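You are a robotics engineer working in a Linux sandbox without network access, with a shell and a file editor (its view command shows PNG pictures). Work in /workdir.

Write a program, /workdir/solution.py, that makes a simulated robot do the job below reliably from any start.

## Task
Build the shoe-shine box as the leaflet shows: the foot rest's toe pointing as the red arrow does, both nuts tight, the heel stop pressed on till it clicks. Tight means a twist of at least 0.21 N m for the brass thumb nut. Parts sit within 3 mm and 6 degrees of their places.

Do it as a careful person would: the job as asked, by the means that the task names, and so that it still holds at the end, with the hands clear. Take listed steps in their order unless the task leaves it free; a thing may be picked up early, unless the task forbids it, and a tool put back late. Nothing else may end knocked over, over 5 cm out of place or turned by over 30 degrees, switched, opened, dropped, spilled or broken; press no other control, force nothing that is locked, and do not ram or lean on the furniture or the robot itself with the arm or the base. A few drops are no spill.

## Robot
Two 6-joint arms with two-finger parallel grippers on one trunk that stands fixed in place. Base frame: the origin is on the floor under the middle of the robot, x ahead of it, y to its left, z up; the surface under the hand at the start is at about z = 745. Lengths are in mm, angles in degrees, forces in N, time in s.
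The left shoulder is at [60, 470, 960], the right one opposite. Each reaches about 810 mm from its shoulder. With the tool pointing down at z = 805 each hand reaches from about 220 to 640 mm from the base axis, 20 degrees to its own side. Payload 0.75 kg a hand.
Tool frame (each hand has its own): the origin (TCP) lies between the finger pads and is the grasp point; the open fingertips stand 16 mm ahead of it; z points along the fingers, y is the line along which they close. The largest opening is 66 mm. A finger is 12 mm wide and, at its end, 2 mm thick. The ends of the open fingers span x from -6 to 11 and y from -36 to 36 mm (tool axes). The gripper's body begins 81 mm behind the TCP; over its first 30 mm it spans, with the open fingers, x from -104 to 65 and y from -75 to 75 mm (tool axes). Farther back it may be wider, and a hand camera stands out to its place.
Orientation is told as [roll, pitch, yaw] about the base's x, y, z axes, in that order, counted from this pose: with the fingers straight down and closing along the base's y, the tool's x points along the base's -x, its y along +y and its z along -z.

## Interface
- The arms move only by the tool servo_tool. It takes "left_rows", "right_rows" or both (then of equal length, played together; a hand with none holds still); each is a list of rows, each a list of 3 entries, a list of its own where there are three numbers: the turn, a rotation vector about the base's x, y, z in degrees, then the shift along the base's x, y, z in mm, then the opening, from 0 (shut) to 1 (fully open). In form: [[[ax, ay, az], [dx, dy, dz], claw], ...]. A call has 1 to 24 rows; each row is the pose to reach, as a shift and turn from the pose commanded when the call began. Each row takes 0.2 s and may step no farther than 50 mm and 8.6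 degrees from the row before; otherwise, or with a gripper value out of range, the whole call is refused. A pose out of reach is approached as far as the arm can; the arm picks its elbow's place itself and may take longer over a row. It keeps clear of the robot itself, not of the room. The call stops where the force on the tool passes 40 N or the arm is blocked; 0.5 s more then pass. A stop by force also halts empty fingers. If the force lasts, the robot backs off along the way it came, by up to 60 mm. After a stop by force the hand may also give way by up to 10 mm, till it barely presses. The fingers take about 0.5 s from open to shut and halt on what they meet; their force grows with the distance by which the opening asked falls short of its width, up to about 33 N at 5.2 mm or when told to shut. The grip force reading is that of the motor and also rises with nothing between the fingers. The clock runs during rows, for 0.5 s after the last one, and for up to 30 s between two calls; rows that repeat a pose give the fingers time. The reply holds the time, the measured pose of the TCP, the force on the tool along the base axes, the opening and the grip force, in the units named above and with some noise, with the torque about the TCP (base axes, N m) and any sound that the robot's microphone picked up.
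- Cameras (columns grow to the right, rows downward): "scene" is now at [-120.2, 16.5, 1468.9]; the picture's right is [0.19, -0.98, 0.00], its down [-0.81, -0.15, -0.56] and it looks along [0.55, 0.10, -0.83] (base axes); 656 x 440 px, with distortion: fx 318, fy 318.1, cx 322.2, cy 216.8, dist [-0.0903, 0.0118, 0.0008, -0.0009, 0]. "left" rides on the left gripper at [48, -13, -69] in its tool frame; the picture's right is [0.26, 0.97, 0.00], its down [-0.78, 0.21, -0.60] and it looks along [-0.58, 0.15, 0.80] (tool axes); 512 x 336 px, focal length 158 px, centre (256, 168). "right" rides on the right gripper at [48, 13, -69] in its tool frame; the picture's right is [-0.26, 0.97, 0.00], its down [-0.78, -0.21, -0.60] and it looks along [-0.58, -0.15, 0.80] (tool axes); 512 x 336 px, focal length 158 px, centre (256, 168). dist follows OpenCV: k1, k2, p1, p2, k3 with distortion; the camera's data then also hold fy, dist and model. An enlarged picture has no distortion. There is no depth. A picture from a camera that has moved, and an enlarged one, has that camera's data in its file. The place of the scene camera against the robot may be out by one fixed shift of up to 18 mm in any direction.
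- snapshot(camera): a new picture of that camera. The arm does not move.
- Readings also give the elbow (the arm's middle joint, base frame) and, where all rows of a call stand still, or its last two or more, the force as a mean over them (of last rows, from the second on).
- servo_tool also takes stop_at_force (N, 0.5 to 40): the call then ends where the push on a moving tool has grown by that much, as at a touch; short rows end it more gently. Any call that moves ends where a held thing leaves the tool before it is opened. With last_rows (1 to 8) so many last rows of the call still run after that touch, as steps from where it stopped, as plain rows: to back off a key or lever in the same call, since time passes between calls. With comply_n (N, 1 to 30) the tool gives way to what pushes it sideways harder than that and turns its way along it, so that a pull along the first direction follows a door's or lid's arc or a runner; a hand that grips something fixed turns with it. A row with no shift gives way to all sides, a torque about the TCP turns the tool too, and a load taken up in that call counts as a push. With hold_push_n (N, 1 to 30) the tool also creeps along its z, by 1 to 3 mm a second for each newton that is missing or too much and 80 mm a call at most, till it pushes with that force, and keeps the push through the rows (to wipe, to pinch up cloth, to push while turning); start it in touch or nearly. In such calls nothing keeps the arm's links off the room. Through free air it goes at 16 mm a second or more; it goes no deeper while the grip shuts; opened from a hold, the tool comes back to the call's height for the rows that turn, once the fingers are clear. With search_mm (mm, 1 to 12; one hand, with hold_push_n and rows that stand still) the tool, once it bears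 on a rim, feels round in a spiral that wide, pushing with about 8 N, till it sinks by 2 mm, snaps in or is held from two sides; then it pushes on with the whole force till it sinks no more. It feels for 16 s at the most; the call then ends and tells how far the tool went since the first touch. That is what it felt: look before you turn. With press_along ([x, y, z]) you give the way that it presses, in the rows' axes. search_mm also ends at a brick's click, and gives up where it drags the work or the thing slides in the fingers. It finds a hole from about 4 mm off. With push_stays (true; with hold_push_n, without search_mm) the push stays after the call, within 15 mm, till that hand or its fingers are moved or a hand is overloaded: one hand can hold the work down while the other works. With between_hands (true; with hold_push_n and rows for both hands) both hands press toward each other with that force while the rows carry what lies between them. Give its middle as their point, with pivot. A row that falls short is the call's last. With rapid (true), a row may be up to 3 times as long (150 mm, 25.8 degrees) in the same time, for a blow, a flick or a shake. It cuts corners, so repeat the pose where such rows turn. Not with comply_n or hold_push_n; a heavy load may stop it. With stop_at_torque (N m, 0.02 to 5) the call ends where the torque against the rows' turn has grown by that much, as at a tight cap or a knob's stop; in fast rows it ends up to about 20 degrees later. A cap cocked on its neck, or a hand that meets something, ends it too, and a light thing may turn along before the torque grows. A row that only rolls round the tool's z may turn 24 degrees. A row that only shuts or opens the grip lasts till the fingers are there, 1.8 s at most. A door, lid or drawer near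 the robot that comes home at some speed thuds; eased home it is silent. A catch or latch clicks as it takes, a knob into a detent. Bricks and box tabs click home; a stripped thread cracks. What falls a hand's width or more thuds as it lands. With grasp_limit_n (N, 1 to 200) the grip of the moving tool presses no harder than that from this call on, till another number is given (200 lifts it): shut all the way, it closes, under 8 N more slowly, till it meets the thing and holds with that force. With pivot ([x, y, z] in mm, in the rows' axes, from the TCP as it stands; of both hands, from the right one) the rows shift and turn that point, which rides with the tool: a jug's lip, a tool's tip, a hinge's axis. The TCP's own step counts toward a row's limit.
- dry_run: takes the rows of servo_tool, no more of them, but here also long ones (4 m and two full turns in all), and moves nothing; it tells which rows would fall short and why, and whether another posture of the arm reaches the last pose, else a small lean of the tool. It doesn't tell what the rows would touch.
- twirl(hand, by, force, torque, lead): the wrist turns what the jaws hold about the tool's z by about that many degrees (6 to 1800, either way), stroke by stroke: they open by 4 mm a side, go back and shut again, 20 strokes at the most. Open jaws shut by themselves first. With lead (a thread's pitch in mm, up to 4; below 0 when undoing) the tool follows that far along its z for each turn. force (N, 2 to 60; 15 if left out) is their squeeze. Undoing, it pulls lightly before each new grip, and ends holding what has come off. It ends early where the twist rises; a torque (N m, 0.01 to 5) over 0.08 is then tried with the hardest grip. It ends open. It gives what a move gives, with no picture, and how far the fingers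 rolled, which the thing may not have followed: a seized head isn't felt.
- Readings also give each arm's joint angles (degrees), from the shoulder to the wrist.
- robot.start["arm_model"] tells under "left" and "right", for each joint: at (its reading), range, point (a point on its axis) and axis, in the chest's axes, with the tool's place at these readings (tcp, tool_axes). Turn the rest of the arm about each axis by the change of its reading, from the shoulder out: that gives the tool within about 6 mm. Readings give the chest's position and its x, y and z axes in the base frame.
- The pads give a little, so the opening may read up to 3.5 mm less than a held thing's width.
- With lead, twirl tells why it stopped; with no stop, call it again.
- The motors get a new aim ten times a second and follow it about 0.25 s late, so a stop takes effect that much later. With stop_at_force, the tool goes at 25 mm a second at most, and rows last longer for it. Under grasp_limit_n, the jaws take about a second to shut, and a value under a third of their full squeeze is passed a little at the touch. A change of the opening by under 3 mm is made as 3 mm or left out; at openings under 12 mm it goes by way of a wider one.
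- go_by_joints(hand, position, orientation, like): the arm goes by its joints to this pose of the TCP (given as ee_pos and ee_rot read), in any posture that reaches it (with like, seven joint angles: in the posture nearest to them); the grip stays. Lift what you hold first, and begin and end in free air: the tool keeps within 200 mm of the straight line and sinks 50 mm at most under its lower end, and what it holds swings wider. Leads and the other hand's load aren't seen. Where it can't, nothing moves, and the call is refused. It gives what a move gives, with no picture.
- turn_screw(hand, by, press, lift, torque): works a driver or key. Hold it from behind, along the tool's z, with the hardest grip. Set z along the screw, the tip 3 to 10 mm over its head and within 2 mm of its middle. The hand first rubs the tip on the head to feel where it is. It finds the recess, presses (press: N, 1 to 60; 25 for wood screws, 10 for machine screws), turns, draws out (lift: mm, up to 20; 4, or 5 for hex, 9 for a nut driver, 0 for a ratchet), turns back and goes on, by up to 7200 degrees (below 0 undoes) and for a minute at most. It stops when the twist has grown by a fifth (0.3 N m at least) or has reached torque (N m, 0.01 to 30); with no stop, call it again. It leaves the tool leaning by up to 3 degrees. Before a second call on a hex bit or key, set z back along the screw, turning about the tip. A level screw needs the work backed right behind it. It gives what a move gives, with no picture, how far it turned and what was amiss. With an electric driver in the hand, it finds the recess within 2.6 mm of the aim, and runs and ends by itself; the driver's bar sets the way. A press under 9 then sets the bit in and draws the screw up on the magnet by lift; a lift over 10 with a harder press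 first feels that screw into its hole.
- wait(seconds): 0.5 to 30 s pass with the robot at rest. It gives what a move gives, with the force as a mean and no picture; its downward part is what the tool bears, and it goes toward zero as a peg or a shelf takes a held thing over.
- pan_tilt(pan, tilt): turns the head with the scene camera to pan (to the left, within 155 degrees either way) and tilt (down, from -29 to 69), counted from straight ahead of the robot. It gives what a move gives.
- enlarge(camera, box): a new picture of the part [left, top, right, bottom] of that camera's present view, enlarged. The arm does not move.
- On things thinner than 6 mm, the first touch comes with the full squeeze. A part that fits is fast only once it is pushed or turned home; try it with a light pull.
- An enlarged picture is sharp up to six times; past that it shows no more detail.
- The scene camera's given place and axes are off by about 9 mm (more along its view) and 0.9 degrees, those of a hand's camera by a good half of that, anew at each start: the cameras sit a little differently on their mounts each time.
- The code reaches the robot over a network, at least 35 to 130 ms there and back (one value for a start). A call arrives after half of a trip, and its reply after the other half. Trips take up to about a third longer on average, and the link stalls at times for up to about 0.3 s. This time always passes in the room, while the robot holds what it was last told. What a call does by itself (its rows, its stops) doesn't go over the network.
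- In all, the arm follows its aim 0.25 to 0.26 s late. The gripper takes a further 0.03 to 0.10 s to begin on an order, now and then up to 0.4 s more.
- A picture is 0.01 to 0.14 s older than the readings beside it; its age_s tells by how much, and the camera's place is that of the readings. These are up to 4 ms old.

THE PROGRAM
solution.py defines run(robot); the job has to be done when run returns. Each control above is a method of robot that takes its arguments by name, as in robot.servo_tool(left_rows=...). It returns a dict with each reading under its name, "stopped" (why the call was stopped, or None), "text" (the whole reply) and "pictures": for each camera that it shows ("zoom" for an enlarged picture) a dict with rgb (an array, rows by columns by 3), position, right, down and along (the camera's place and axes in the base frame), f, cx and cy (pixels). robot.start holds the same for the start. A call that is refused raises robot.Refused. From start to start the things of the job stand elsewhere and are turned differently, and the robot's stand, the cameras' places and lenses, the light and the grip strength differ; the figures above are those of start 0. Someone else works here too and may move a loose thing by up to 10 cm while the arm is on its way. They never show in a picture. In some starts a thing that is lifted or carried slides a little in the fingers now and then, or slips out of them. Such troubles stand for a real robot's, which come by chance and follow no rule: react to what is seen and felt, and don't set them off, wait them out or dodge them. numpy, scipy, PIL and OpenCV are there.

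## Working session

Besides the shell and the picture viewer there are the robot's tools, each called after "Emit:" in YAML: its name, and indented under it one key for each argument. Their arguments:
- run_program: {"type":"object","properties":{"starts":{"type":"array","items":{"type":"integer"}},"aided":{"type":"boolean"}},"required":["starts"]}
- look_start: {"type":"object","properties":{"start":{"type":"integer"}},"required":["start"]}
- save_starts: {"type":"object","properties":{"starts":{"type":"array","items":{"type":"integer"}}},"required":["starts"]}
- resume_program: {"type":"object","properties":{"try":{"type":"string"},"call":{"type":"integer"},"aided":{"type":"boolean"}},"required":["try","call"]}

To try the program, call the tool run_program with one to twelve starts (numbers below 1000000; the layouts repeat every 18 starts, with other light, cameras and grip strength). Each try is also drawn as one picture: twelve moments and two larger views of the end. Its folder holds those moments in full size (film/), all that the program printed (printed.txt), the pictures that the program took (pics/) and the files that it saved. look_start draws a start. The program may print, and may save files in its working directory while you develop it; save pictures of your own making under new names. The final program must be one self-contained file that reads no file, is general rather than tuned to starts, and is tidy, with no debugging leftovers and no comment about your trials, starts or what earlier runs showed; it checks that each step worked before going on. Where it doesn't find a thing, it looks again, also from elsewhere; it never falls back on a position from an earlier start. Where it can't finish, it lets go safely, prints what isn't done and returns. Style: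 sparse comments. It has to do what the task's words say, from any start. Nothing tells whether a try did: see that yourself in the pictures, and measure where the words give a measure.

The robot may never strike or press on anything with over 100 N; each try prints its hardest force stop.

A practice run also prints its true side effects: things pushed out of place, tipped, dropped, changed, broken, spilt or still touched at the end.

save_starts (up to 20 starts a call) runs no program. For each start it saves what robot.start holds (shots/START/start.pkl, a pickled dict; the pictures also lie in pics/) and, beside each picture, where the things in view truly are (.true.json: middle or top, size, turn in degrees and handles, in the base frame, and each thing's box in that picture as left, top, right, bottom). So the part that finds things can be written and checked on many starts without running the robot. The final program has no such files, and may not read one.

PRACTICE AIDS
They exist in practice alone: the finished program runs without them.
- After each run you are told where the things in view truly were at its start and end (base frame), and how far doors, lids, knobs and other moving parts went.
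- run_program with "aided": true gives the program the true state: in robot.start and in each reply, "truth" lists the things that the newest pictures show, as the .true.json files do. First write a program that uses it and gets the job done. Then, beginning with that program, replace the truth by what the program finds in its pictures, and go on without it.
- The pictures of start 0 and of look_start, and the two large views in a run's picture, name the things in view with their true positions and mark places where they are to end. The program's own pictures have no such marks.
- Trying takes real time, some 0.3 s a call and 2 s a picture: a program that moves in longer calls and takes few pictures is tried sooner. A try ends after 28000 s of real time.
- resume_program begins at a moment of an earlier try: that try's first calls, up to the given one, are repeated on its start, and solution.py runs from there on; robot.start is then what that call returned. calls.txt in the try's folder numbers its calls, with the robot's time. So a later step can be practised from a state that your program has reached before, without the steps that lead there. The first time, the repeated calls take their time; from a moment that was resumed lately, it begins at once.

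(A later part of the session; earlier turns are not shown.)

```bash
cd /workdir; cat src/f_plan.py
```

```text
# ---------------------------------------------------------------- planning

Grasp = namedtuple("Grasp", "pose width opening cost fine")
Gate = namedtuple("Gate", "height end give")
Move = namedtuple("Move", "cost arm grasp target")
PAD = np.array([4.0, 0.0, 12.0])
HOVER, SPARE = 9.0, 13.0
WALLS = ("side wall", "end wall", "divider")


class Step:
    """One part's place in the floor's frame.

    A gate is a height at which the part meets its mates, with one of its two ends and how far the mates give.
    A part that has to be fastened stands `proud` of its place until then.
    """

    def __init__(self, kind, place, turns, *gates, aside=0, proud=0):
        self.kind, self.poses, self.aside, self.proud = kind, [place @ turn for turn in turns], flat(aside, 0), proud
        self.gates = [Gate(height, np.array([x, y, 0.0]), give) for height, x, y, give in gates]
        self.side = 1 if kind in WALLS + ("post",) else -1
        self.part, self.done = None, False


def leaflet_steps():
    any_turn = [flat(0, 0, 0, a * DEG) for a in range(0, 360, 30)]
    return [[Step("post", flat(112 * a, 66 * b, 7, k * np.pi / 2), [EYE], (14, 0, 0, 0)) for k, (a, b) in enumerate(CORNERS)],
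            [Step("side wall", flat(0, 73.5 * s, 21), HALF_TURNS, (84, 104, 0, 1.5)) for s in SIGNS],
            [Step("end wall", flat(119.5 * s, 0, 21, np.pi / 2), HALF_TURNS, (84, 58, 0, 1.2), aside=11 * s) for s in SIGNS],
            [Step("divider", flat(0, 0, 21, np.pi / 2), HALF_TURNS, (55, 70, 0, 1.2), (18, 73, 0, 0))],
            [Step("rail", flat(112 * s, 0, 105), HALF_TURNS, (38, 0, 0, 0), (12, 0, 66, 0)) for s in SIGNS],
            [Step("bridge", flat(0, 0, 119), HALF_TURNS, (24, 112, 0, 0))],
            [Step("nut", flat(112 * s, 0, 133), any_turn, (10, 0, 0, 0), proud=5.7) for s in SIGNS],
            [Step("pillar", flat(45 * s, 0, 133), any_turn, (11, 0, 0, 0)) for s in SIGNS],
            [Step("foot rest", flat(0, 0, 167), [EYE], (11, 45, 0, 0))],
            [Step("heel stop", flat(-77, 0, 180), HALF_TURNS, (9, 0, 0, 0), proud=3)]]


def grasps_at(pad, point, azimuth, width, tilts, cost=0.0, fine=True):
    """Tool poses in a part's frame that close along a level line; only `fine` ones are used to fit the part."""
    for tilt, roll in itertools.product(tilts, (0, np.pi)):
        R = rot_z(azimuth * DEG) @ rot_y(tilt * DEG) @ DOWN @ rot_z(roll)
        yield Grasp(pose(point - R @ pad, R), width, min(width + SPARE, 66), cost, fine)


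@functools.lru_cache(None)
def grasps(kind):
    some, many, circle, sides = range(-36, 37, 6), [*range(-110, 111, 10), -55, 55], range(0, 180, 15), range(0, 360, 90)
    sets = {
        "post": [((0, 0, z), a, 28, many, c) for z, c in ((78, 0), (86, 0.3), (58, 0.5)) for a in (0, 90)]
        + [((0, 0, 107), a, 8, (45, 52, 57, 62), 1.5, False) for a in range(0, 360, 10)]
        + [(rot_z((a + off) * DEG) @ (4, 0, z), a + off, 28 + 0.3 * abs(off), (70, 90, 110), 1 + abs(off) / 12, False)
           for z in (22, 32, 58, 78) for a in sides for off in (-22, -12, 12, 22)]
        + [(rot_z(a * DEG) @ (shallow, 0, z), a, 28, range(60, 121, 15), 0.8 + shallow / 10, False)
           for z in (22, 32, 44, 80) for a in sides for shallow in (0, 7)],
        "side wall": [((x * s, 0, 41), 0, 6, some, c) for x, c in ((11, 0), (35, 1.5)) for s in SIGNS],
        "end wall": [((x * s, 0, z), 0, 6, some, (x / 36) ** 2 + (z - 69) / 10) for x in (16, 22, 28, 34) for z in (69, 75) for s in SIGNS],
        "divider": [((x, 0, 42), 0, 6, some, abs(x) / 25) for x in (-25, 0, 25)],
        "rail": [((0, y, 8.5), 90, 28, some, abs(y) / 30, abs(y) < 30) for y in (-68, -45, -20, 0, 20, 45, 68)],
        "bridge": [((x, 0, 8.5), 0, 40, some, abs(x) / 25, abs(x) < 30) for x in (-75, -18, 0, 18, 75)],
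        "foot rest": [((x, 0, 8), 0, 51 + 0.126 * (x + 20), some, abs(x - 5) / 25, abs(x) < 30) for x in (-40, -15, 5, 25)],
        "nut": [((0, 0, 7.5), a, 29, (0,)) for a in circle] + [((0, 0, 10), a, 29, (-35, -25, -15, 15, 25, 35), 0, False) for a in circle],
        "pillar": [((0, 0, 28), a, 28, range(-48, 49, 12)) for a in circle],
        "heel stop": [((0, 0, 10), a, w, tilts, (a == 0) / 3, tilts is not some) for a, w in ((90, 17.8), (0, 37.6)) for tilts in ((0,), some)]}
    model, pad = MODELS[kind], PAD * [kind != "nut", 1, 1]
    return [g for s in sets[kind] for g in grasps_at(pad, *s)
            if gap(BODY, g.pose, model, EYE, 9) > 8 and gap(blind_fingers(round(g.opening)), g.pose, model, EYE, 3) > 2]


def backed(M, distance):
    """The tool drawn upward within the plane of its fingers."""
    return pose(distance * unit(UP - M[2, 1] * M[:3, 1])) @ M


def levelled(R):
    """The nearest turn with one of its axes plumb."""
    k = np.argmax(abs(R[2]))
    axis = R[:, k] * np.sign(R[2, k])
    return rotmat(unit(np.cross(axis, UP)) * acos(axis[2])) @ R


def heading(arm, point):
    return np.arctan2(*(point - arm.shoulder)[1::-1])


def cheapest(moves):
    return sorted((m for m in moves if m.cost < np.inf), key=lambda m: m.cost)


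def effort(arm, M, rise):
    """Strain of working at a tool pose and `rise` above it."""
    if M[2, 2] < -0.25:
        low = arm.ik(M)
        high = None if low is None else arm.ik(raised(M, rise))
        if high is not None:
            return max(arm.strain(low), arm.strain(high))
    return np.inf


def roomy(arm, M, grasp, things, least=2.0):
    """Whether the hand can come to this grasp, shut there and leave."""
    postures = ((arm.ik(backed(M, d), d > 0), grasp.opening) for d in (0, 14, 30, 50))
    return all(q is not None and arm.clearance(q, width, things, None, max(least, 0) + 1) > least
               for q, width in itertools.chain(postures, [(arm.ik(M), grasp.width)]))


def free_height(thing, things):
    """How far a thing has to go up to be out of whatever it stands in."""
    return next((h for h in range(4, 100, 4) if all(
        gap(thing.model, raised(thing.world, h), t.model, t.world, 3) > 2 for t in things if t is not thing)), 100)


def picks(arms, thing, things):
    """The grasps that are in reach and free, the easiest first."""
    others, rise = [t for t in things if t is not thing], free_height(thing, things) + 2
    moves = cheapest(Move(g.cost + 0.6 * effort(arm, thing.world @ g.pose, rise), arm, g, None) for arm in arms for g in grasps(thing.kind))
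    for narrower, least in ((0, 2), (5, 0.5), (6, -2.5)):
        tight = (m._replace(grasp=m.grasp._replace(opening=m.grasp.opening - narrower)) for m in moves[:260])
        free = [m for m in tight if roomy(m.arm, thing.world @ m.grasp.pose, m.grasp, others, least)]
        if free:
            break
    return free


def fittings(moves, floor, steps):
    """Each pick carried on to each open place."""
    return cheapest(Move(m.cost + 0.7 * (m.arm.side != step.side) + 1.5 * effort(m.arm, floor @ M @ m.grasp.pose, step.gates[0].height + HOVER),
                         m.arm, m.grasp, (step, M)) for m in moves if m.grasp.fine for step in steps for M in step.poses)


def direct_move(moves, thing, floor, steps, things):
    others = [t for t in things if t is not thing]
    return next((m for least in (5.5, 1)[thing.kind not in WALLS:] for m in fittings(moves, floor, steps)
                 if roomy(m.arm, floor @ m.target[1] @ m.grasp.pose, m.grasp, others, least)), None)


def takers(arms, kind, floor, steps, upright):
    """Grasps that lead on from a resting part, with what is then left to do as their cost."""
    ends = fittings([Move(g.cost, arm, g, None) for arm in arms for g in grasps(kind)], floor, steps)
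    best = []
    for arm in arms:
        own = cheapest({id(m.grasp): m for m in ends[::-1] if m.arm is arm and (upright or m.grasp.pose[2, 2] > -0.87)}.values())
        best += own[:24] if upright else own[:36]
    worker = next(arm for arm in arms if arm.side == steps[0].side)
    if kind == "post":
        return best + [Move(3.0, worker, g, None) for g in grasps(kind) if not upright and g.cost == 0 and abs(g.pose[2, 2] + 0.7) < 0.08]
    return best + [Move(2.2 + g.cost, worker, g, None) for g in grasps(kind) if not g.fine][::3]


def free_spots(table, taken):
    """Spots on the bare table, and the room around each."""
    spots = np.array([p for p in itertools.product(range(250, 700, 25), range(-550, 680, 25)) if cv2.pointPolygonTest(table, p, True) > 50])
    for model, M in taken:
        spots = spots[model.distance(apply(inv(M), np.c_[spots, np.full(len(spots), TABLE_Z + 3)])) > 0]
    room = cKDTree(np.vstack([apply(M, model.cloud) for model, M in taken])[:, :2]).query(spots)[0]
    return spots[room > 34], room[room > 34]


def staged_move(arms, moves, thing, floor, steps, things, table, keep_off):
    """One of the picks, carried on to a free spot on the table from which the part is fitted most easily."""
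    others, kind, source = [t for t in things if t is not thing], thing.kind, thing.world
    taken = [(t.model, t.world) for t in others] + [(MODELS["floor"], M) for M in keep_off]
    rests = [np.eye(3)] + [levelled(source[:3, :3])] * int(source[2, 2] < 0.9)
    moves = moves[:8] + moves[8::len(moves) // (8 if len(rests) == 1 else 40) + 1]
    spots, room = free_spots(table, taken)
    if not moves or not len(spots):
        return None
    giver = norm(spots - moves[0].arm.shoulder[:2], axis=1)
    taker = norm(spots - next(arm for arm in arms if arm.side == steps[0].side).shoulder[:2], axis=1)
    away, roominess = norm(spots - source[:2, 3], axis=1), np.minimum(room, 60 + thing.model.radius / 2)
    ranks = [abs(taker - 450) / 4 + away / 10, abs(giver - 590) / 2 + away / 20, np.maximum(np.maximum(giver, taker), 550) / 2 + away / 4]
    chosen, options = [], []
    for n, rank in enumerate(ranks):
        for k in np.argsort(rank - roominess):
            if len(chosen) < 6 * (n + 1) and all(norm(spots[k] - spots[j]) > 40 for j in chosen):
                chosen.append(k)
    for rest in rests:
        later = takers(arms, kind, floor, steps, rest is rests[0])
        for k, yaw in itertools.product(chosen, range(0, 360, 15 if kind not in ROUND else 45)):
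            M = rest_on(kind, rot_z(yaw * DEG) @ rest, *spots[k])
            if room[k] > thing.model.radius + 18 or all(gap(thing.model, M, model, W, 19) > 18 for model, W in taken):
                puts = cheapest(m._replace(cost=m.cost + 0.6 * effort(m.arm, M @ m.grasp.pose, 8)) for m in moves)[:2]
                takes = puts and cheapest(m._replace(cost=m.cost + 0.6 * effort(m.arm, M @ m.grasp.pose, 8)) for m in later)[:3]
                crowding = (max(90 - room[k], 0) / 60) ** 2 + away[k] / 1000
                options += [(a.cost + b.cost + crowding, M, (a, b)) for a in puts for b in takes]
                options += [(a.cost + 8 + taker[k] / 200 + crowding, M, (a,)) for a in puts[:1]]
    for cost, M, pair in sorted(options, key=lambda o: o[0]):
        if all(roomy(m.arm, M @ m.grasp.pose, m.grasp, others) for m in pair):
            return Move(cost, pair[0].arm, pair[0].grasp, M)
    return None


def rake_move(arms, thing, things):
    """A stroke of the shut fingers that draws a low part nearer: the grasp is its first pose, the target its last."""
    others, model, strokes = [t for t in things if t is not thing], thing.model, []
    longest = np.eye(3)[np.argmax(model.high - model.low)] * (model.high - model.low).max()
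    for arm, share, swing in itertools.product(arms, (-0.42, 0.42), (0, -30, 30)):
        point = apply(thing.world, model.centre + share * longest) * [1, 1, 0] + (TABLE_Z + 7) * UP
        out = rot_z(heading(arm, point) + swing * DEG)[:, 0]
        crossed = [t for t in others if gap(model, pose(-50 * out) @ thing.world, t.model, t.world, 3) < 2]
        for tilt, behind in itertools.product(range(0, 48, 3), range(20, 60, 2)):
            turns = [rot_z(heading(arm, point)) @ rot_y(-a * DEG) @ DOWN for a in (tilt, 0.75 * tilt)]
            A, B = (pose(point + d * out - R @ TIP, R) for d, R in zip((behind, -65), turns))
            postures = [arm.ik(M) for M in (A, raised(A, 20), blend(A, B, 0.5), B)]
            if all(q is not None for q in postures) and gap(blind_fingers(0), A, model, thing.world) > 5 - tilt / 6 and all(
                    arm.clearance(q, 0, others, None, 2) > 1 for q in postures):
                cost = arm.strain(postures[0]) + abs(swing) / 30 + sum(1 if t.model.radius < 30 else 9 for t in crossed)
                strokes.append(Move(cost, arm, Grasp(inv(thing.world) @ A, 0, 0, 0, False), inv(thing.world) @ B))
                break
    return min(strokes, key=lambda m: m.cost, default=None)


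def slanted(arm, point, tilt, swing, roll):
    """A tool that leans back toward its shoulder, or `swing` degrees aside of it."""
    return rot_z(heading(arm, point) + swing * DEG) @ rot_y(-tilt * DEG) @ DOWN @ rot_z(roll * DEG)


def apart(arms, postures):
    return min(gap(*a, *b, 60) for a in arms[0].shape(postures[0], 66)[:3] for b in arms[1].shape(postures[1], 66)[:3])


def touch(arm, point, *slant):
    """The tool pose with the lowest corner of its fingertips on a point."""
    R = slanted(arm, point, *slant)
    return pose(point - R @ (TIP - [np.clip(50 * R[2, 0], -5, 5), 0, 0]), R)


def press_slants(arms, points):
    """Slants for the hand that holds down and the one that presses, as upright as they can be side by side."""
    slants = list(itertools.product(range(0, 50, 5), (0, -25, 25), (0, 180)))
    ranked = [sorted((effort(arm, touch(arm, p, *s), 35) + weight * (s[0] / 30) ** 2, s) for s in slants)
              for arm, p, weight in zip(arms, points, (0, 2))]
    for (a, hold), (b, press) in sorted(itertools.product(*ranked), key=lambda pair: pair[0][0] + pair[1][0]):
        if a + b < np.inf and all(apart(arms, [arms[0].ik(touch(arms[0], points[0], *hold)),
                                               arms[1].ik(raised(touch(arms[1], points[1], *press), h))]) > 24 for h in (0, 35)):
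            return hold, press
    raise Setback("the hands can't both reach the foot rest")


def rod_grasp(arm, floor, end, *slant):
    p = apply(floor, (112 * end, 0, 120))
    R = slanted(arm, p, *slant)
    return pose(p - R @ PAD, R)


def rod_holds(arms, poses, ends, fitted):
    """A hold on its rod for each arm that lasts through these poses of the floor, with the postures."""
    ranked = []
    for arm, end in zip(arms, ends):
        holds = [(end, *h) for h in itertools.product(range(0, 60, 6), (0, -25, 25, -70, 70), (0, 180))]
        costs = [max(effort(arm, rod_grasp(arm, M, *h), 15) for M in (poses[0], poses[len(poses) // 2], poses[-1])) for h in holds]
        ranked.append([(c, h) for c, h in sorted(zip(costs, holds))[:30] if c < 4.5 and all(
            gap(blind_fingers(26), inv(M) @ rod_grasp(arm, M, *h), t.model, t.local, 4) > 3 for t in fitted for M in (poses[0], poses[-1]))][:12])
    for (_, left), (_, right) in sorted(itertools.product(*ranked), key=lambda pair: pair[0][0] + pair[1][0]):
        postures = [[arm.ik(rod_grasp(arm, M, *h)) for arm, h in zip(arms, (left, right))] for M in poses]
        if all(q is not None for qs in postures for q in qs) and all(apart(arms, qs) > 20 for qs in postures[::2]):
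            return (left, right), postures
    return None


def stretch(arm, floor):
    """How far the arm has to reach to the farthest wall."""
    return norm(apply(floor, [(119, 0, 0), (-119, 0, 0), (0, 73, 0), (0, -73, 0)])[:, :2] - arm.shoulder[:2], axis=1).max()


def floor_move(arms, worker, floor, things):
    """How to carry the floor by its rods to where the worker reaches it well: legs of (poses, holds), and what is in the way."""
    fixed = [t for t in things if t.kind in ("rack", "leaflet")]
    parts = [t for t in things if t.parent is None and t is not floor and t not in fixed]
    model, start = floor.model, floor.world
    before = {t: gap(model, start, t.model, t.world, 15) for t in fixed + parts}

    def touched(poses, among, margin):
        return [t for t in among if before[t] < 2 and t in parts
                or any(gap(model, M, t.model, t.world, 15) < min(margin, before[t] - 1.5) for M in poses)]

    sites = []
    for x, y, turn, way in itertools.product(range(302, 440, 12), range(0, 190, 10), (0, -8, 8, -15, 15, -22, 22), SIGNS):
        M = flat(x, y * worker.side, TABLE_Z, (90 * way + turn) * DEG)
        swing, far = abs(wrap(yaw_of(M) - yaw_of(start))), stretch(worker, M)
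        if apply(M, model.body)[:, 0].min() > 198 and swing < 115 * DEG and far < 604:
            sites.append(((max(far - 532, 0) / 25) ** 2 + x / 50 + y / 150 + (turn / 12) ** 2 + swing, M))
    sites = itertools.islice(((c, M) for c, M in sorted(sites, key=lambda s: s[0])
                              if all(gap(model, M, t.model, t.world, 12) > 11 for t in fixed)), 12)
    ways = []
    for cost, M in sites:
        for dx, dy, share in [(0, 0, 0.5)] + list(itertools.product((-50, 0, -115), (-60, -120, 0), (0, 0.5, 1))):
            via = pose((start[:3, 3] + M[:3, 3]) / 2 + (dx, dy, 0), blend(start, M, share)[:3, :3])
            poses = [blend(A, B, k / 8) for A, B in ((start, via), (via, M)) for k in range(1, 9)]
            if min(apply(P, model.body)[:, 0].min() for P in poses) > 196 and not touched(poses, fixed, 10):
                in_way = touched(poses[1::2], parts, 14)
                ways.append((cost + len(in_way) + np.hypot(dx, dy) / 200 + abs(share - 0.5) / 2, [start] + poses))
                if not in_way or len(ways) % 4 == 0:
                    break
    for _, poses in sorted(ways, key=lambda w: w[0]):
        ends = [np.sign(poses[-1][1, 0]) * arm.side for arm in arms]
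        for cuts in ((0, 16), (0, 8, 16), (0, 3, 9, 16)):
            legs = [(poses[a:b + 1], rod_holds(arms, poses[a:b + 1], ends, family(floor, things)[1:])) for a, b in zip(cuts, cuts[1:])]
            if all(holds for _, holds in legs):
                brushed = [t for t in parts if any(arm.clearance(q, 40, [t], None, 13) < 12
                                                   for _, holds in legs for qs in holds[1][::2] for arm, q in zip(arms, qs))]
                return [(leg, holds[0]) for leg, holds in legs], list(dict.fromkeys(touched(poses, parts, 14) + brushed))
    return None
```

```bash
cd /workdir; cat src/g_sight.py
```

```text
# ---------------------------------------------------------------- knowing where things are

OFFSET_SPREAD = np.array([0.9, 0.5, 0.7, 2.3, 1.6, 2.2]) * DEG
TOOL_SPREAD = spread(1.5, 0.4)


def around(point, radius, height=0.0):
    return np.asarray(point) + np.array([(a * radius, b * radius, z) for a, b in CORNERS for z in (0, height)])


def outline(thing, margin=0.0):
    return apply(thing.world, box(*zip(thing.model.low - margin, thing.model.high + margin), 0)[0])


def shift_between(A, B, model):
    return norm(apply(A, model.body) - apply(B, model.body), axis=1).max()


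class Bench(Rig):
    """The robot with its knowledge of the table."""

    def __init__(self, robot):
        super().__init__(robot)
        self.floor, self.leaflet, self.rack = (Frame(EYE, kind=k) for k in ("floor", "leaflet", "rack"))
        self.things, self.lost, self.table, self.looks = [], [], None, Counter()

    def present(self):
        return [t for t in self.things if not set(t.chain()) & set(self.lost)]

    def obstacles(self, arm):
        return [t for t in self.present() if t is not arm.held] + self.other(arm).solids()

    def travel(self, arm, M, alone=True):
        """Goes to a pose by a free way; when working alone, the other arm makes room if it has to."""
        goal, other = arm.ik(M, True), self.other(arm)
        if goal is None:
            raise Setback("the %s arm doesn't reach" % arm.name)
        path = arm.route(goal, self.obstacles(arm))
        if alone and (path is None or apart((arm, other), (goal, other.q)) < 45):
            self.park(other)
            path = arm.route(goal, self.obstacles(arm))
        self.follow(arm, path)
        arm.bias = EYE
        arm.read(self.reply)

    def park(self, arm):
        M = pose((200, 700 * arm.side, 1060), rot_z(59 * DEG * arm.side) @ DOWN)
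        if norm(arm.tool.world[:3, 3] - M[:3, 3]) > 60:
            self.travel(arm, M, False)

    def sweep_both(self, x, y, z, yaw):
        goals = [arm.ik(pose((x, y * arm.side, z), rot_z(yaw * DEG * arm.side) @ DOWN)) for arm in self.arms]
        n = max(len(arm.sweep(arm.q, q)) for arm, q in zip(self.arms, goals))
        starts = [arm.reading for arm in self.arms]
        self.send({arm: arm.aims([*np.linspace(arm.q, q, n + 1)[1:], q]) for arm, q in zip(self.arms, goals)})
        for arm, start in zip(self.arms, starts):
            arm.learn(start)

    @staticmethod
    def overlook(arm, point, distance, pitch, swing=0, roll=0, off=17):
        """A tool pose whose camera sees the point from this far, `pitch` degrees off the plumb."""
        R = rot_z(heading(arm, point) + swing * DEG) @ rot_y(-pitch * DEG) @ DOWN @ rot_z(roll * DEG) @ rot_y(off * DEG)
        return pose(point - R @ (arm.mount[:3, 3] + distance * rot_y(-off * DEG)[:, 2]), R)

    def viewpoints(self, arm, point, distance, lowest):
        """Free poses above `lowest` that show the point, the steepest first."""
        obstacles = self.obstacles(arm)
        for pitch, farther in itertools.product(range(10, 75, 10), (1, 1.25)):
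            M = self.overlook(arm, point, distance * farther, pitch)
            q = arm.ik(M)
            if q is not None and M[2, 3] > lowest and q[2] > 22 * DEG and arm.clearance(q, 66, obstacles) > 25:
                yield M

    def calibrate_mounts(self):
        """Places each hand camera against its own fingers."""
        self.sweep_both(280, 520, 1020, -20)
        cameras, pairs = {arm: Frame(arm.mount, arm.tool) for arm in self.arms}, {arm: [] for arm in self.arms}
        for opening in (26, 46, 66):
            for arm in self.arms:
                arm.opening = opening
            self.send({arm: [arm.aim] * 3 for arm in self.arms})
            for arm in self.arms:
                picture = self.enlarge(arm.name, np.array([[96, 90], [416, 300]]), HAND_SIZE)
                pairs[arm].append((View(picture, cameras[arm]), Frame(EYE, arm.tool, fingers(arm.width, FINGER))))
        for arm, camera in cameras.items():
            fit(pairs[arm], {camera: spread(3.5, 0.6)}, reach=50, rounds=(14,))
            fit(pairs[arm], {camera: spread(2, 0.3)}, reach=14)
            arm.mount = camera.local

    def table_view(self):
        boxes = [box(x, y, (TABLE_Z, 830), 0)[0] for x in ((230, 540), (500, 860)) for y in ((-600, -170), (-200, 250), (220, 680))]
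        return self.scene_view(mosaic([self.scene_picture(b) for b in boxes]))

    def first_survey(self):
        self.sweep_both(200, 700, 1060, 59)
        self.robot.pan_tilt(pan=0, tilt=48)
        self.lens = self.robot.snapshot(camera="scene")["pictures"]["scene"]
        axes = Rotation.from_matrix(np.c_[self.lens["right"], self.lens["down"], self.lens["along"]]).as_matrix()
        self.head.local = pose(self.lens["position"], axes)
        view, floor, leaflet, rack = self.table_view(), self.floor, self.leaflet, self.rack
        view.cloth = self.cloth = cloth_hue(view)
        floor.local = next(Survey(view).poses(floor, [], 1), None)
        if floor.local is None:
            raise Setback("the floor of the box is not in sight")
        fit([(view, floor)], {self.head: spread((9, 9, 14), 0.7), floor: loose(floor, 6, 4)}, [], 25, (8, 5, 4))
        floor.local = floor.local @ HALF_TURNS[arrow_end(floor, [view])]
        survey = Survey(view)
        leaflet.local = survey.leaflet()
        fit([(view, leaflet)], {leaflet: loose(leaflet, 12, 1.5)}, [], 30, (6,))
        self.things = [floor, leaflet, rack] + [Frame(flat(x, 0, 6, np.pi / 2), rack, kind=kind) for x, kind in RACK_SLOTS]
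        self.lost = locate([rack], self.things, [survey])
        known = self.present()
        fit([(view, t) for t in known], {self.head: spread(3, 0.3), **{t: loose(t, 2, 1) for t in known if not t.parent}}, known)
        parts = [Frame(EYE, kind=kind) for kind, count in KIT.items() for _ in range(count)]
        self.things += parts
        self.table = survey.table
        self.lost = locate(self.lost + parts, self.things, [Survey(view, self.table)])

    def floor_sightings(self, arm):
        """Views of the floor from unlike postures, each with the joint readings."""
        centre, sightings = apply(self.floor.world, (0, 0, 21)), []
        for swing, roll, pitch in ((0, 0, 35), (-25, 60, 50), (25, 130, 25), (0, 0, 60), (25, -60, 45), (-25, -130, 30)):
            for more, distance in itertools.product((0, 8, -8, 16, 24), (340, 300, 400)):
                M = self.overlook(arm, centre, distance, pitch + more, swing, roll)
                q = arm.ik(M)
                if q is not None and arm.strain(q) < 2.5 and M[2, 3] > 950 and arm.clearance(q, 66, self.obstacles(arm), None, 60) > 55:
                    self.follow(arm, arm.sweep(arm.q, q))
                    view = self.hand_view(arm, around(centre, 180))
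                    view.frame.parent = view.blockers[0].parent = Frame(arm.tool.world)
                    sightings.append((arm, arm.reading, view))
                    break
        self.follow(arm, arm.sweep(arm.q, arm.ik(pose((200, 700 * arm.side, 1060), rot_z(59 * DEG * arm.side) @ DOWN))))
        arm.cloth = np.median([cloth_hue(view) for _, _, view in sightings], axis=0)
        return sightings

    def calibrate_joints(self):
        """Finds the joint offsets with which both arms see the floor in one place, and moves the survey there."""
        floor, things = self.floor, self.present()
        sightings = [s for arm in self.arms for s in self.floor_sightings(arm)]
        for doubt, reach in ((1, 45), (0.3, 16), (0.1, None)):
            seen = []
            for arm, reading, view in sightings:
                tool, J = view.frame.parent, arm.jacobian(reading) * OFFSET_SPREAD
                tool.local, view.cloth = arm.fk(reading + arm.offsets), arm.cloth
                cov = doubt ** 2 * (J @ J.T + np.diag(spread(6, 0.5) ** 2)) + np.diag(TOOL_SPREAD ** 2)
                if fit([(view, floor)], {tool: cov}, things, reach, (8, 5))[0][0].share() > 0.4:
                    seen.append((arm, reading, tool.local))
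            if min(sum(s[0] is arm for s in seen) for arm in self.arms) < 2:
                raise Setback("the hand cameras don't find the floor of the box")

            def misses(x):
                offsets = {arm: x[6 * k:6 * k + 6] * OFFSET_SPREAD for k, arm in enumerate(self.arms)}
                G = floor.world @ flat(10 * x[12], 10 * x[13], 0, x[14] * DEG) @ inv(floor.world)
                r = [untwist(inv(arm.fk(reading + offsets[arm])) @ G @ M) / spread(0.9, 0.25) for arm, reading, M in seen]
                return np.concatenate([x] + [v / (1 + v @ v / 25) ** 0.25 for v in r]), offsets, G

            _, offsets, G = misses(least_squares(lambda x: misses(x)[0], np.zeros(15)).x)
            for frame in [self.head] + [t for t in self.things if not t.parent]:
                frame.local = G @ frame.local
            self.table = (self.table @ G[:2, :2].T + G[:2, 3]).astype(np.float32)
            for arm in self.arms:
                arm.offsets = offsets[arm]
                arm.read(self.reply)

    def prepare(self):
        for arm in self.arms:
            self.reset(arm, arm.q)
        self.calibrate_mounts()
        self.first_survey()
        self.calibrate_joints()
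        self.search()

    def resurvey(self):
        """Checks the things on the table against a new view from above, and looks for those that are gone."""
        for arm in self.arms:
            self.park(arm)
        view = self.table_view()
        for thing in [t for t in self.present() if t.parent is None and t is not self.leaflet]:
            before = thing.local
            if colour_share(view, thing, self.present())[1] > 0.35:
                if judge(thing, self.present(), [view], 8) < 0.4:
                    self.lost.append(thing)
                if shift_between(before, thing.local, thing.model) < 5:
                    thing.local = before
        if self.lost:
            self.lost = locate(self.lost, self.things, [Survey(view, self.table)])
        self.search()

    def search(self):
        """Looks over the table with the hand cameras until nothing is lost."""
        points = [np.array([x, y, TABLE_Z]) for x in (310, 520, 730) for y in range(-450, 700, 220)]
        while self.lost and points:
            last = (self.rack if self.lost[0].local is EYE else self.lost[0]).world[:3, 3]
            point = points.pop(np.argmin(norm(points - last, axis=1)))
            arm = self.arms[int(point[1] < 0)]
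            M = None if arm.held else next(self.viewpoints(arm, point, 320, 930), None)
            if M is not None:
                self.travel(arm, M)
                self.lost = locate(self.lost, self.things, [Survey(self.hand_view(arm, around(point, 160, 80)), self.table)])

    def sight(self, arm, views, subjects, free, reach=None):
        """Fits the free frames and the arm's tool to the subjects in the views; returns how well each subject fits."""
        things = self.present()
        subjects = [t for t in things if set(subjects) & set(t.chain())]
        arm.tool.local = arm.fk(arm.q)
        free = {arm.tool: TOOL_SPREAD, **free, **{v.frame.chain()[-1]: spread(1, 0.15) for v in views if v.frame.parent is not arm.tool}}
        edges, _ = fit([(v, t) for v in views for t in subjects], free, things, reach)
        arm.bias = inv(arm.fk(arm.q)) @ arm.tool.local
        return {t: sum(e.support() for e in edges if e.thing is t) / max(sum(e.count for e in edges if e.thing is t), 12) for t in subjects}

    def turn_post(self, post, views):
        """Gives the post the quarter turn in which its grooves are seen."""
        start, trials = post.local, []
        for turn in QUARTER_TURNS:
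            post.local = start @ turn
            edges = [Edges(view, post, self.present(), 4, 3000) for view in views]
            trials.append((sum(e.support(2) - 0.4 * e.count for e in edges), post.local))
        post.local = max(trials, key=lambda t: t[0])[1]

    def refit_post(self, post, view, reach):
        start, trials = post.local, []
        upright = [flat(0, 0, 0, a * DEG) for a in (0, 22, 45, -22)]
        for turn in upright if post.world[2, 2] > 0.7 else (EYE, pose((0, 0, 112), rot_x(np.pi))):
            post.local = start @ turn
            judge(post, self.present(), [view], reach)
            self.turn_post(post, [view])
            trials.append((judge(post, self.present(), [view], reach // 2), post.local))
        post.local = max(trials, key=lambda t: t[0])[1]

    def inspect(self, arm, thing):
        """Refits a resting thing from the hand camera; tells whether it is still about where it was."""
        base, before, kept = thing.parent or thing, thing.world, {t: t.local for t in thing.chain()}
        view = self.hand_view(arm, outline(thing, 14))
        reach = int(min(10 * view.f / norm(view.frame.world[:3, 3] - apply(before, thing.model.centre)), 50))
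        if base.kind == "post":
            self.refit_post(thing, view, reach)
        else:
            judge(base, self.present(), [view], reach)
        free = {base: loose(base, 3, 3, *leeway(base))}
        if thing is not base:
            free[thing] = spread((6, 0.4, 0.1), (1.5, 0.1, 0.4)) if base is self.rack else spread(1.5, 2)
        share = self.sight(arm, [view], [base], free, 10)[thing]
        least = 0.2 if thing.kind in WALLS else max(0.5 - 0.05 * self.looks[thing], 0.35)
        self.looks[thing] += 1
        if share > least and colour_share(view, thing, self.present())[0] > 0.45:
            return shift_between(before, thing.world, thing.model) < 9 and (norm(arm.bias[:3, 3]) < 5 or self.looks[thing] > 2)
        for frame, local in kept.items():
            frame.local = local
        arm.bias = EYE
        arm.read(self.reply)
        if thing is base:
            view = self.hand_view(arm, around(before[:3, 3], 130 + thing.model.radius, 60))
            if not locate([thing], self.present(), [Survey(view, self.table)]):
                return False
        raise Setback("the %s is not where it was" % thing.kind)
```

```bash
cd /workdir; cat src/h_work.py
```

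```text
# ---------------------------------------------------------------- handling

STROKE, TIGHT = 140 * DEG, 0.28
IN_HAND = spread((1.5, 0.5, 1.5), (1, 2, 1))


def about(thing, point, sigmas):
    """Covariance, in a held thing's axes, of a doubt that is given in the tool's axes at a point of the tool."""
    M = inv(thing.local)
    R, c = M[:3, :3], apply(M, point)
    J = np.block([[R, np.cross(np.eye(3), c) @ R], [np.zeros((3, 3)), R]])
    return J @ np.diag(sigmas ** 2) @ J.T


def askew(end, a, b):
    """The pose that moves the points `end` and `-end` by a and b."""
    return pose((a + b) / 2, rotmat(np.cross(end, a - b) / (2 * end @ end + 1e-9)))


def all_rolls(q):
    return [np.r_[q[:5], k * np.pi / 3] for k in range(6)]


class Shop(Bench):

    def look_pose(self, arm, G, thing=None):
        """A pose over a grasp from which the camera sees past the fingers, and all of a small thing."""
        obstacles, aim, points = self.obstacles(arm), apply(G, PAD), apply(G, PAD)[None]
        if thing and thing.model.radius < 65:
            aim, points = apply(thing.world, thing.model.centre), outline(thing)
        farther = 30 * (self.looks[thing] // 2 % 3)
        for back, more in sorted(itertools.product((0, 30, 65), (0, 20, 45, 80)), key=sum):
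            for ease in (0, 0.25, 0.5):
                R = rotmat(ease * unit(np.cross(G[:3, 2], -UP)) * acos(-G[2, 2])) @ G[:3, :3]
                M = pose(aim - R @ (24, 0, 62 + back + farther) + more * UP, R)
                q = arm.ik(M, True)
                if q is not None:
                    p = apply(inv(arm.fk(q) @ arm.mount), points)
                    if (HAND_FOCUS * abs(p[:, :2]) < p[:, 2:] * HAND_SIZE / 2).all() and arm.clearance(q, arm.opening, obstacles, None, 13) > 12:
                        return M
        return raised(G, 110)

    def approach(self, arm, thing, grasp):
        """Brings the open fingers over the thing; False if a close look shows that it lies otherwise."""
        arm.opening = grasp.opening
        self.travel(arm, self.look_pose(arm, thing.world @ grasp.pose, thing))
        return self.inspect(arm, thing)

    def reach_down(self, arm, G):
        above = [arm.ik(backed(G, d) @ inv(arm.bias), True) for d in (45, 30, 16)]
        way = above[0] is not None and (arm.route(above[0], self.obstacles(arm)) or arm.sweep(arm.q, above[0], 20))
        self.follow(arm, way and way + above[1:])
        self.settle(arm, backed(G, 16), within=2.5)
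        self.straight(arm, G, 6)
        self.settle(arm, G, within=2)

    def back_off(self, *arms):
        paths = {arm: [arm.q] for arm in arms}
        for arm, distance in itertools.product(arms, (1, 8, 18, 30, 45)):
            q = arm.ik(backed(arm.fk(arm.q), distance), True)
            paths[arm].append(paths[arm][-1] if q is None else q)
        self.send({arm: arm.aims(path[1:]) for arm, path in paths.items()})

    def pick(self, arm, thing, grasp):
        self.reach_down(arm, thing.world @ grasp.pose)
        self.grip(arm, 0)
        if not grasp.width - 5 - 5 * (not grasp.fine) * (grasp.width > 28) < arm.width < grasp.width + 4:
            self.grip(arm, grasp.opening)
            self.back_off(arm)
            raise Setback("the fingers missed the %s" % thing.kind)
        self.relax(arm)
        self.hold(arm, thing, grasp)
        self.lift(arm)
        self.check_hold(arm)

    def lift(self, arm):
        """Draws the held thing straight up until it is free."""
        height = max(free_height(arm.held, self.present()) + 10, 20)
        if height > 45:
            self.shake(arm, [raised(arm.tool.world, h) for h in np.r_[1:height:3, [height] * 5]], 0.5)
        else:
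            self.follow(arm, [arm.ik(raised(arm.fk(arm.q), h), True) for h in np.r_[1, 4:height:6, height]], False)

    def hold(self, arm, thing, grasp):
        """The fingers square and centre what they take."""
        arm.held, arm.held_width, arm.grasp, arm.origin, arm.tries = thing, arm.width, grasp, (thing.parent, thing.local), 0
        thing.attach(arm.tool)
        self.looks[thing] = 0
        if grasp.fine:
            miss = untwist(pose(-PAD) @ thing.local @ grasp.pose @ pose(PAD)) * [1, 0, 1, 0, 1, 0]
            thing.local = pose(PAD) @ twist(miss) @ pose(-PAD) @ inv(grasp.pose)

    def check_hold(self, arm):
        thing = arm.held
        if not arm.gripping:
            raise Setback("the %s slipped out" % thing.kind)
        view, before = self.hand_view(arm, outline(thing, 8)), thing.local
        for scale, reach in ((1, 12), (3, 36), (6, 60)):
            doubt = IN_HAND * [scale, 1, scale, 1, scale, 1] if arm.grasp.fine else IN_HAND * scale
            edges, _ = fit([(view, thing)], {thing: about(thing, PAD, doubt)}, self.present(), reach)
            if edges[0].share() > 0.5:
                return
            thing.local = before

    def let_go(self, arm, parent=None):
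        self.relax(arm)
        arm.held.attach(parent)
        arm.held = None
        self.grip(arm, arm.held_width + arm.grasp.opening - arm.grasp.width)
        self.back_off(arm)

    def put(self, arm, M):
        """Sets the held thing down at this pose."""
        thing = arm.held
        self.travel(arm, raised(M, 14) @ inv(thing.local))
        self.check_hold(arm)
        self.straight(arm, raised(M, 5) @ inv(thing.local), 6)
        self.straight(arm, raised(M, -5) @ inv(thing.local), 2.5, False)
        self.let_go(arm)
        thing.local = rest_on(thing.kind, levelled(thing.world[:3, :3]), *apply(thing.world, thing.model.centre)[:2])

    def rake(self, thing, stroke):
        arm = stroke.arm
        if self.approach(arm, thing, stroke.grasp):
            self.reach_down(arm, thing.world @ stroke.grasp.pose)
            self.straight(arm, thing.world @ stroke.target, 6, False)
            self.back_off(arm)
            self.lost.append(thing)
            self.resurvey()

    def recover(self):
        """Frees the hands after a setback and finds out anew where things are."""
        for arm in self.arms:
            thing = arm.held
            if thing:
                self.grip(arm, 0)
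            if thing and not arm.gripping:
                self.let_go(arm)
                fell_at, (thing.parent, thing.local) = thing.world, arm.origin
                if norm(fell_at[:3, 3] - thing.world[:3, 3]) > 60:
                    thing.parent, thing.local = None, fell_at
                    self.lost.append(thing)
            elif thing and free_height(thing, self.present()) > 4:
                self.lift(arm)
        self.resurvey()

    def stand_by(self, arm, *busy):
        """Sets the idle hand where its camera sees the box from the side, clear of the other arm's `busy` postures."""
        centre, things = apply(self.floor.world, (0, 0, 110)), self.present() + [s for q in busy for s in self.other(arm).solids(q)]
        for distance, pitch, swing in ((470, 62, -14), (420, 58, -14), (360, 52, -14), (300, 45, -25), (300, 45, -50), (280, 40, 0)):
            M = self.overlook(arm, centre, distance, pitch, swing * arm.side, 0, 2)
            q = arm.ik(M)
            if q is not None and arm.strain(q) < 4 and arm.clearance(q, 66, things, None, 56) > 55:
                if abs(q - arm.q).max() > 4 * DEG:
                    self.travel(arm, M)
                    self.relax(arm)
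                return
        self.park(arm)

    def work_views(self, arm, thing, M):
        """Pictures from all three cameras of where a part meets its mates."""
        model, things = thing.model, self.present()
        zone = np.vstack([apply(M, box(*zip(model.low - 22, np.minimum(model.high, (999, 999, 40)) + 12), 0)[0]), around(M[:3, 3], 60, -30)])
        views = [self.hand_view(arm, np.vstack([zone, outline(thing, 5)])), self.hand_view(self.other(arm), zone),
                 self.scene_view(self.scene_picture(zone), Frame(self.head.world))]
        still = [t for t in family(self.floor, things) if t is not thing]
        for view, frame in ((views[1], self.other(arm).tool), (views[2], views[2].frame)):
            fit([(view, t) for t in still], {frame: spread(2, 0.25)}, things, 24, (5,))
        return views

    def align(self, arm, goal):
        """Looks at the held part and the box together; returns how high the part's higher end is above its goal."""
        thing, floor = arm.held, self.floor
        views = self.work_views(arm, thing, floor.world @ goal)
        self.sight(arm, views, [thing, floor], {thing: about(thing, PAD, IN_HAND), floor: loose(floor, 2, 0.7, 0.05, 0.02)}, 16)
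        return self.height(thing, goal)

    def misses(self, thing, goal, points):
        return apply(inv(self.floor.world @ goal) @ thing.world, points) - points

    def height(self, thing, goal):
        return self.misses(thing, goal, thing.model.body * [1, 1, 0])[:, 2].max()

    def holding_at(self, arm, M):
        """The tool pose that holds the part at a pose in the floor's frame."""
        return self.floor.world @ M @ inv(arm.held.local)

    def thread_in(self, arm, M, gate):
        """Lowers the held part past a gate, one end after the other, trying round the place where it is seen."""
        goal, trim, pushes = raised(M, gate.height), np.zeros(3), 0
        for attempt in range(14):
            ends = self.misses(arm.held, goal, np.array([gate.end, -gate.end]))
            if ends[:, 2].max() < -2.2:
                return
            k = ends[:, 2].argmin()
            low, high, end = ends[k], ends[1 - k], gate.end * (1 - 2 * k)
            along, lead = unit(end), min(0.11 * norm(end), 8) * (gate.give > 0)
            if attempt:
                trim = np.clip(trim - 0.4 * (high - aimed) * [1, 1, 0] - 0.4 * trim, -2.5, 2.5)
            aimed = trim + rot_z(2.4 * attempt)[:, 0] * min(0.5 * attempt ** 0.5, 1.6)
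            sideways, push = aimed - along * (aimed @ along), along * gate.give * min(1 + 0.4 * pushes, 2.2)
            if low[2] < -1.8:
                pushes += 1
                keys = [(5, push - 4.5 * UP, push + sideways + 4 * UP), (14, push - 6 * UP, push + sideways - 6 * UP)]
            elif lead:
                back = sideways - along * gate.give
                keys = [(4, back + 4 * UP, back + (4 + lead) * UP), (11, back - 4 * UP, back + (lead - 4) * UP),
                        (3, push - 4.5 * UP, push + sideways + 2 * UP), (10, push - 6 * UP, push + sideways - 6 * UP)]
            else:
                keys = [(4, aimed + 4 * UP, aimed + 4 * UP), (15, aimed - 6 * UP, aimed - 6 * UP)]
            way = [np.array([low, high])]
            for rows, *key in keys + [(5, *keys[-1][1:])]:
                way += list(np.linspace(way[-1], key, rows + 1)[1:])
            self.shake(arm, [self.holding_at(arm, goal @ askew(end, *pair)) for pair in way[1:]], 1 + 0.06 * attempt)
            self.align(arm, goal)
        if self.height(arm.held, goal) > -2:
            raise Setback("the %s doesn't go in" % arm.held.kind)

    def seat(self, arm, M):
        self.straight(arm, self.holding_at(arm, raised(M, -3)), 4, False)
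        height = self.align(arm, M)
        for deeper in (3, 5, 6):
            if height < 1.8:
                break
            heights = np.r_[np.linspace(max(height - 4, -3), -deeper, 10), [-deeper] * 6]
            self.shake(arm, [self.holding_at(arm, raised(M, h)) for h in heights])
            before, height = height, self.align(arm, M)
            if height > before - 0.3:
                break

    def insert(self, arm, step, M):
        thing, floor, top = arm.held, self.floor, step.gates[0].height
        hover = self.holding_at(arm, step.aside @ raised(M, top + HOVER))
        q = arm.ik(hover, True)
        if q is None:
            raise Setback("the %s arm doesn't reach" % arm.name)
        if thing.kind == "nut":
            M = M @ flat(0, 0, 0, STROKE + q[5])
            hover = self.holding_at(arm, raised(M, top + HOVER))
        self.stand_by(self.other(arm), *(all_rolls(q) if thing.kind == "nut" else [q]))
        self.travel(arm, hover)
        self.check_hold(arm)
        self.align(arm, raised(M, top))
        if step.aside[0, 3]:
            self.straight(arm, self.holding_at(arm, raised(M, top + 7)), 3)
        self.checkpoint((step, M))
        self.clicked = False
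        for gate in step.gates:
            if self.height(thing, M) > gate.height + 16:
                self.straight(arm, self.holding_at(arm, raised(M, gate.height + 6)), 4, False)
                self.align(arm, raised(M, gate.height))
            self.thread_in(arm, M, gate)
        if thing.kind == "nut":
            turns = [M @ flat(0, 0, 3.5, -a) for a in np.linspace(0, 2 * STROKE, 39)]
            self.follow(arm, [arm.ik(self.holding_at(arm, turn) @ inv(arm.bias), True) for turn in turns], False)
        elif not step.proud:
            self.seat(arm, M)
        self.let_go(arm, floor)
        self.verify(arm, thing, step, raised(M, step.proud))

    def centre_on(self, arm, step, above=0.0):
        """Looks at a nut on its rod and sets the open fingers round it; returns how high it stands."""
        nut, floor, M = step.part, self.floor, step.poses[0]
        nut.local = raised(M, nut.local[2, 3] - M[2, 3])
        views = self.work_views(arm, nut, floor.world @ M)
        shares = self.sight(arm, views, [floor], {nut: spread((0.2, 0.2, 2), 0.3), floor: loose(floor, 2, 0.7, 0.05, 0.02)}, 16)
        if max(share for thing, share in shares.items() if thing.kind == "bridge") < 0.35:
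            raise Setback("the box is not where it was")
        if shares[nut] < 0.2:
            step.part, nut.parent, nut.local = None, None, nut.world
            self.lost.append(nut)
            raise Setback("the nut is not on its rod")
        self.settle(arm, pose(apply(floor.world @ M, (0, 0, 20.5 + above)), levelled(arm.tool.world[:3, :3])), within=1.2)
        return nut.local[2, 3] - M[2, 3]

    def twist_home(self, arm, goal):
        """Turns on in small steps; tells whether the twist reading got up to the goal."""
        twists = [0, 0]
        while len(twists) < 16 and arm.width > 27 and np.mean(twists[-3:]) < goal:
            self.roll(arm, 5 * DEG, stop_at_torque=0.6)
            twists.append(arm.twist)
        return np.mean(twists[-3:]) >= goal

    def tighten(self, step):
        """Runs a started nut down, stroke by stroke, and twists it tight."""
        arm, point = self.arms[1], apply(self.floor.world @ step.poses[0], (0, 0, 47))
        q = arm.ik(pose(point, slanted(arm, point, 0, 0, -STROKE / DEG)), True)
        if q is None:
            raise Setback("the right arm doesn't reach the nut")
        self.stand_by(self.other(arm), *all_rolls(q))
        arm.opening = 39
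        self.travel(arm, arm.fk(q))
        start = height = self.centre_on(arm, step, 26)
        self.centre_on(arm, step)
        friction, met, goal = [0.05], False, TIGHT
        for stroke in range(1, 19):
            self.grip(arm, 0)
            if arm.width < 26:
                met = True
            elif met and height < 1.8:
                step.done, goal = self.twist_home(arm, goal + np.mean(friction)), max(goal - 0.02, 0.23)
            else:
                self.roll(arm, 2 * STROKE, 12 * DEG, stop_at_torque=0.12)
                met = bool(self.reply["stopped"]) or arm.twist > 0.12 + np.mean(friction) or height < 0.6
            self.relax(arm)
            self.grip(arm, 39)
            if step.done or stroke > 4 and height > start - 0.7 > 5:
                break
            self.roll(arm, -STROKE - arm.q[5])
            friction.append(-arm.twist)
            if met or stroke % 2 == 0:
                height = self.centre_on(arm, step)
        self.back_off(arm)
        if not step.done:
            step.part = step.part if height < 5.5 else None
            raise Setback("a nut doesn't get tight")
        step.part.local = step.poses[0]

    def reach_to_touch(self, arm, point, slant, opening, alone):
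        """Brings the fingertips down on a point of the box; returns the posture."""
        arm.opening = opening
        self.travel(arm, raised(touch(arm, apply(self.floor.world, point), *slant), 35), alone)
        self.watch_floor(arm, point[0] / 70, 2, 0.7, 16)
        G = touch(arm, apply(self.floor.world, point), *slant)
        self.straight(arm, raised(G, 9))
        self.settle(arm, raised(G, 9))
        self.straight(arm, G, 3, False)
        return arm.q

    def press_heel(self, step):
        """One hand holds the foot rest down while the other presses the heel stop until it clicks."""
        heel, points = step.part, np.array([(45, 0, 180), (-77, 0, 199)])
        places = apply(self.floor.world, points)
        holder, presser = arms = self.arms[::1 if places[0, 1] > places[1, 1] else -1]
        hold, press = press_slants(arms, places)
        self.lean(holder, self.reach_to_touch(holder, points[0], hold, 18, True), np.linspace(1, 8, 5))
        try:
            q, force = self.reach_to_touch(presser, points[1], press, 0, False), 0
            while not self.clicked and force < 45 and presser.force[2] < 32:
                self.lean(presser, q, force + np.arange(1, 4))
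                force += 3
            self.lean(presser, q, np.linspace(force, 0, 6))
            self.back_off(presser)
        finally:
            self.relax(holder)
            self.back_off(holder)
        if not self.clicked:
            step.part = None
            self.stand_by(self.arms[0], self.arms[1].q)
            self.verify(self.arms[1], heel, step, raised(heel.local, step.poses[0][2, 3] + step.proud - heel.local[2, 3]))
            raise Setback("the heel stop doesn't click")
        heel.local, step.done = raised(heel.local, -step.proud), True

    def checkpoint(self, extra=None):
        pass

    def verify(self, arm, thing, step, M):
        """Ticks the step off if the part is seen in its place, or fits the pictures as well there as anywhere."""
        floor = self.floor
        views = self.work_views(arm, thing, floor.world @ M)
        for again in range(1 + (thing.kind == "post")):
            if again:
                self.turn_post(thing, views)
            share = self.sight(arm, views, [floor], {thing: spread(2.5, 2.5), floor: loose(floor, 2, 0.7, 0.05, 0.02)}, 16)[thing]
        found, miss = thing.local, inv(M) @ thing.local
        turn = acos(miss[2, 2]) if thing.kind in ROUND else norm(rotvec(miss[:3, :3]))
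        close = norm(apply(miss, thing.model.centre) - thing.model.centre) < 2.7 and turn < 5.5 * DEG
        supports = []
        for thing.local in (found, M):
            edges, _ = fit([(view, thing) for view in views], {thing: spread(0.15, 0.15)}, self.present())
            supports.append(sum(e.support() for e in edges))
        if share > 0.25 and (close or supports[1] > 0.95 * supports[0] and turn < 45 * DEG):
            step.part, step.done, thing.local = thing, not step.proud, M
        else:
            thing.local = found

    def carry(self, poses, holds):
        """Both hands lift the floor by its rods and take it through the poses."""
        floor, holds = self.floor, dict(zip(self.arms, holds))
        for arm, hold in holds.items():
            arm.opening = 26
            self.travel(arm, self.look_pose(arm, rod_grasp(arm, floor.world, *hold)), arm is self.arms[0])
            self.watch_floor(arm, hold[0], 2, 0.7, 16)
            self.reach_down(arm, rod_grasp(arm, floor.world, *hold))
        poses = [floor.world] + poses[1:]
        way = [raised(poses[0], h) for h in (1, 5, 10, 15)]
        for A, B in zip(poses, poses[1:]):
            n = int(shift_between(A, B, floor.model) / 14) + 1
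            way += [raised(blend(A, B, (k + 1) / n), 15) for k in range(n)]
        paths = {arm: [arm.ik(rod_grasp(arm, M, *hold) @ inv(arm.bias), True) for M in way] for arm, hold in holds.items()}
        try:
            for arm in self.arms:
                arm.opening = 0
            self.send({arm: [arm.aim] * 3 for arm in self.arms})
            if not all(1.5 < arm.width < 9 and all(q is not None for q in paths[arm]) for arm in self.arms):
                raise Setback("the hands can't carry the box")
            for part in (slice(4), slice(4, None)):
                self.send({arm: arm.aims(path[part]) for arm, path in paths.items()})
        finally:
            k = np.argmin(sum(norm(np.array([arm.q + 9 if q is None else q for q in path]) - arm.q, axis=1) for arm, path in paths.items()))
            floor.local = raised(way[k], TABLE_Z - way[k][2, 3])
            heights = np.linspace(way[k][2, 3] - TABLE_Z, -1, 6)
            self.send({arm: arm.aims([arm.ik(rod_grasp(arm, raised(floor.world, h), *hold) @ inv(arm.bias), True) for h in heights])
                       for arm, hold in holds.items()})
            for arm in self.arms:
                arm.opening = 26
            self.send({arm: [arm.aim_for(arm.q, 0)] * 3 for arm in self.arms})
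            self.back_off(*self.arms)
        for arm, hold in holds.items():
            self.watch_floor(arm, hold[0], 5, 2, 25)

    def watch_floor(self, arm, end, shift, turn, reach):
        floor = self.floor
        view = self.hand_view(arm, around(apply(floor.world, (70 * end, 0, 21)), 105, 110))
        if self.sight(arm, [view], [floor], {floor: loose(floor, shift, turn, 0.05, 0.02)}, reach)[floor] < 0.35:
            raise Setback("the box is not where it was")
```

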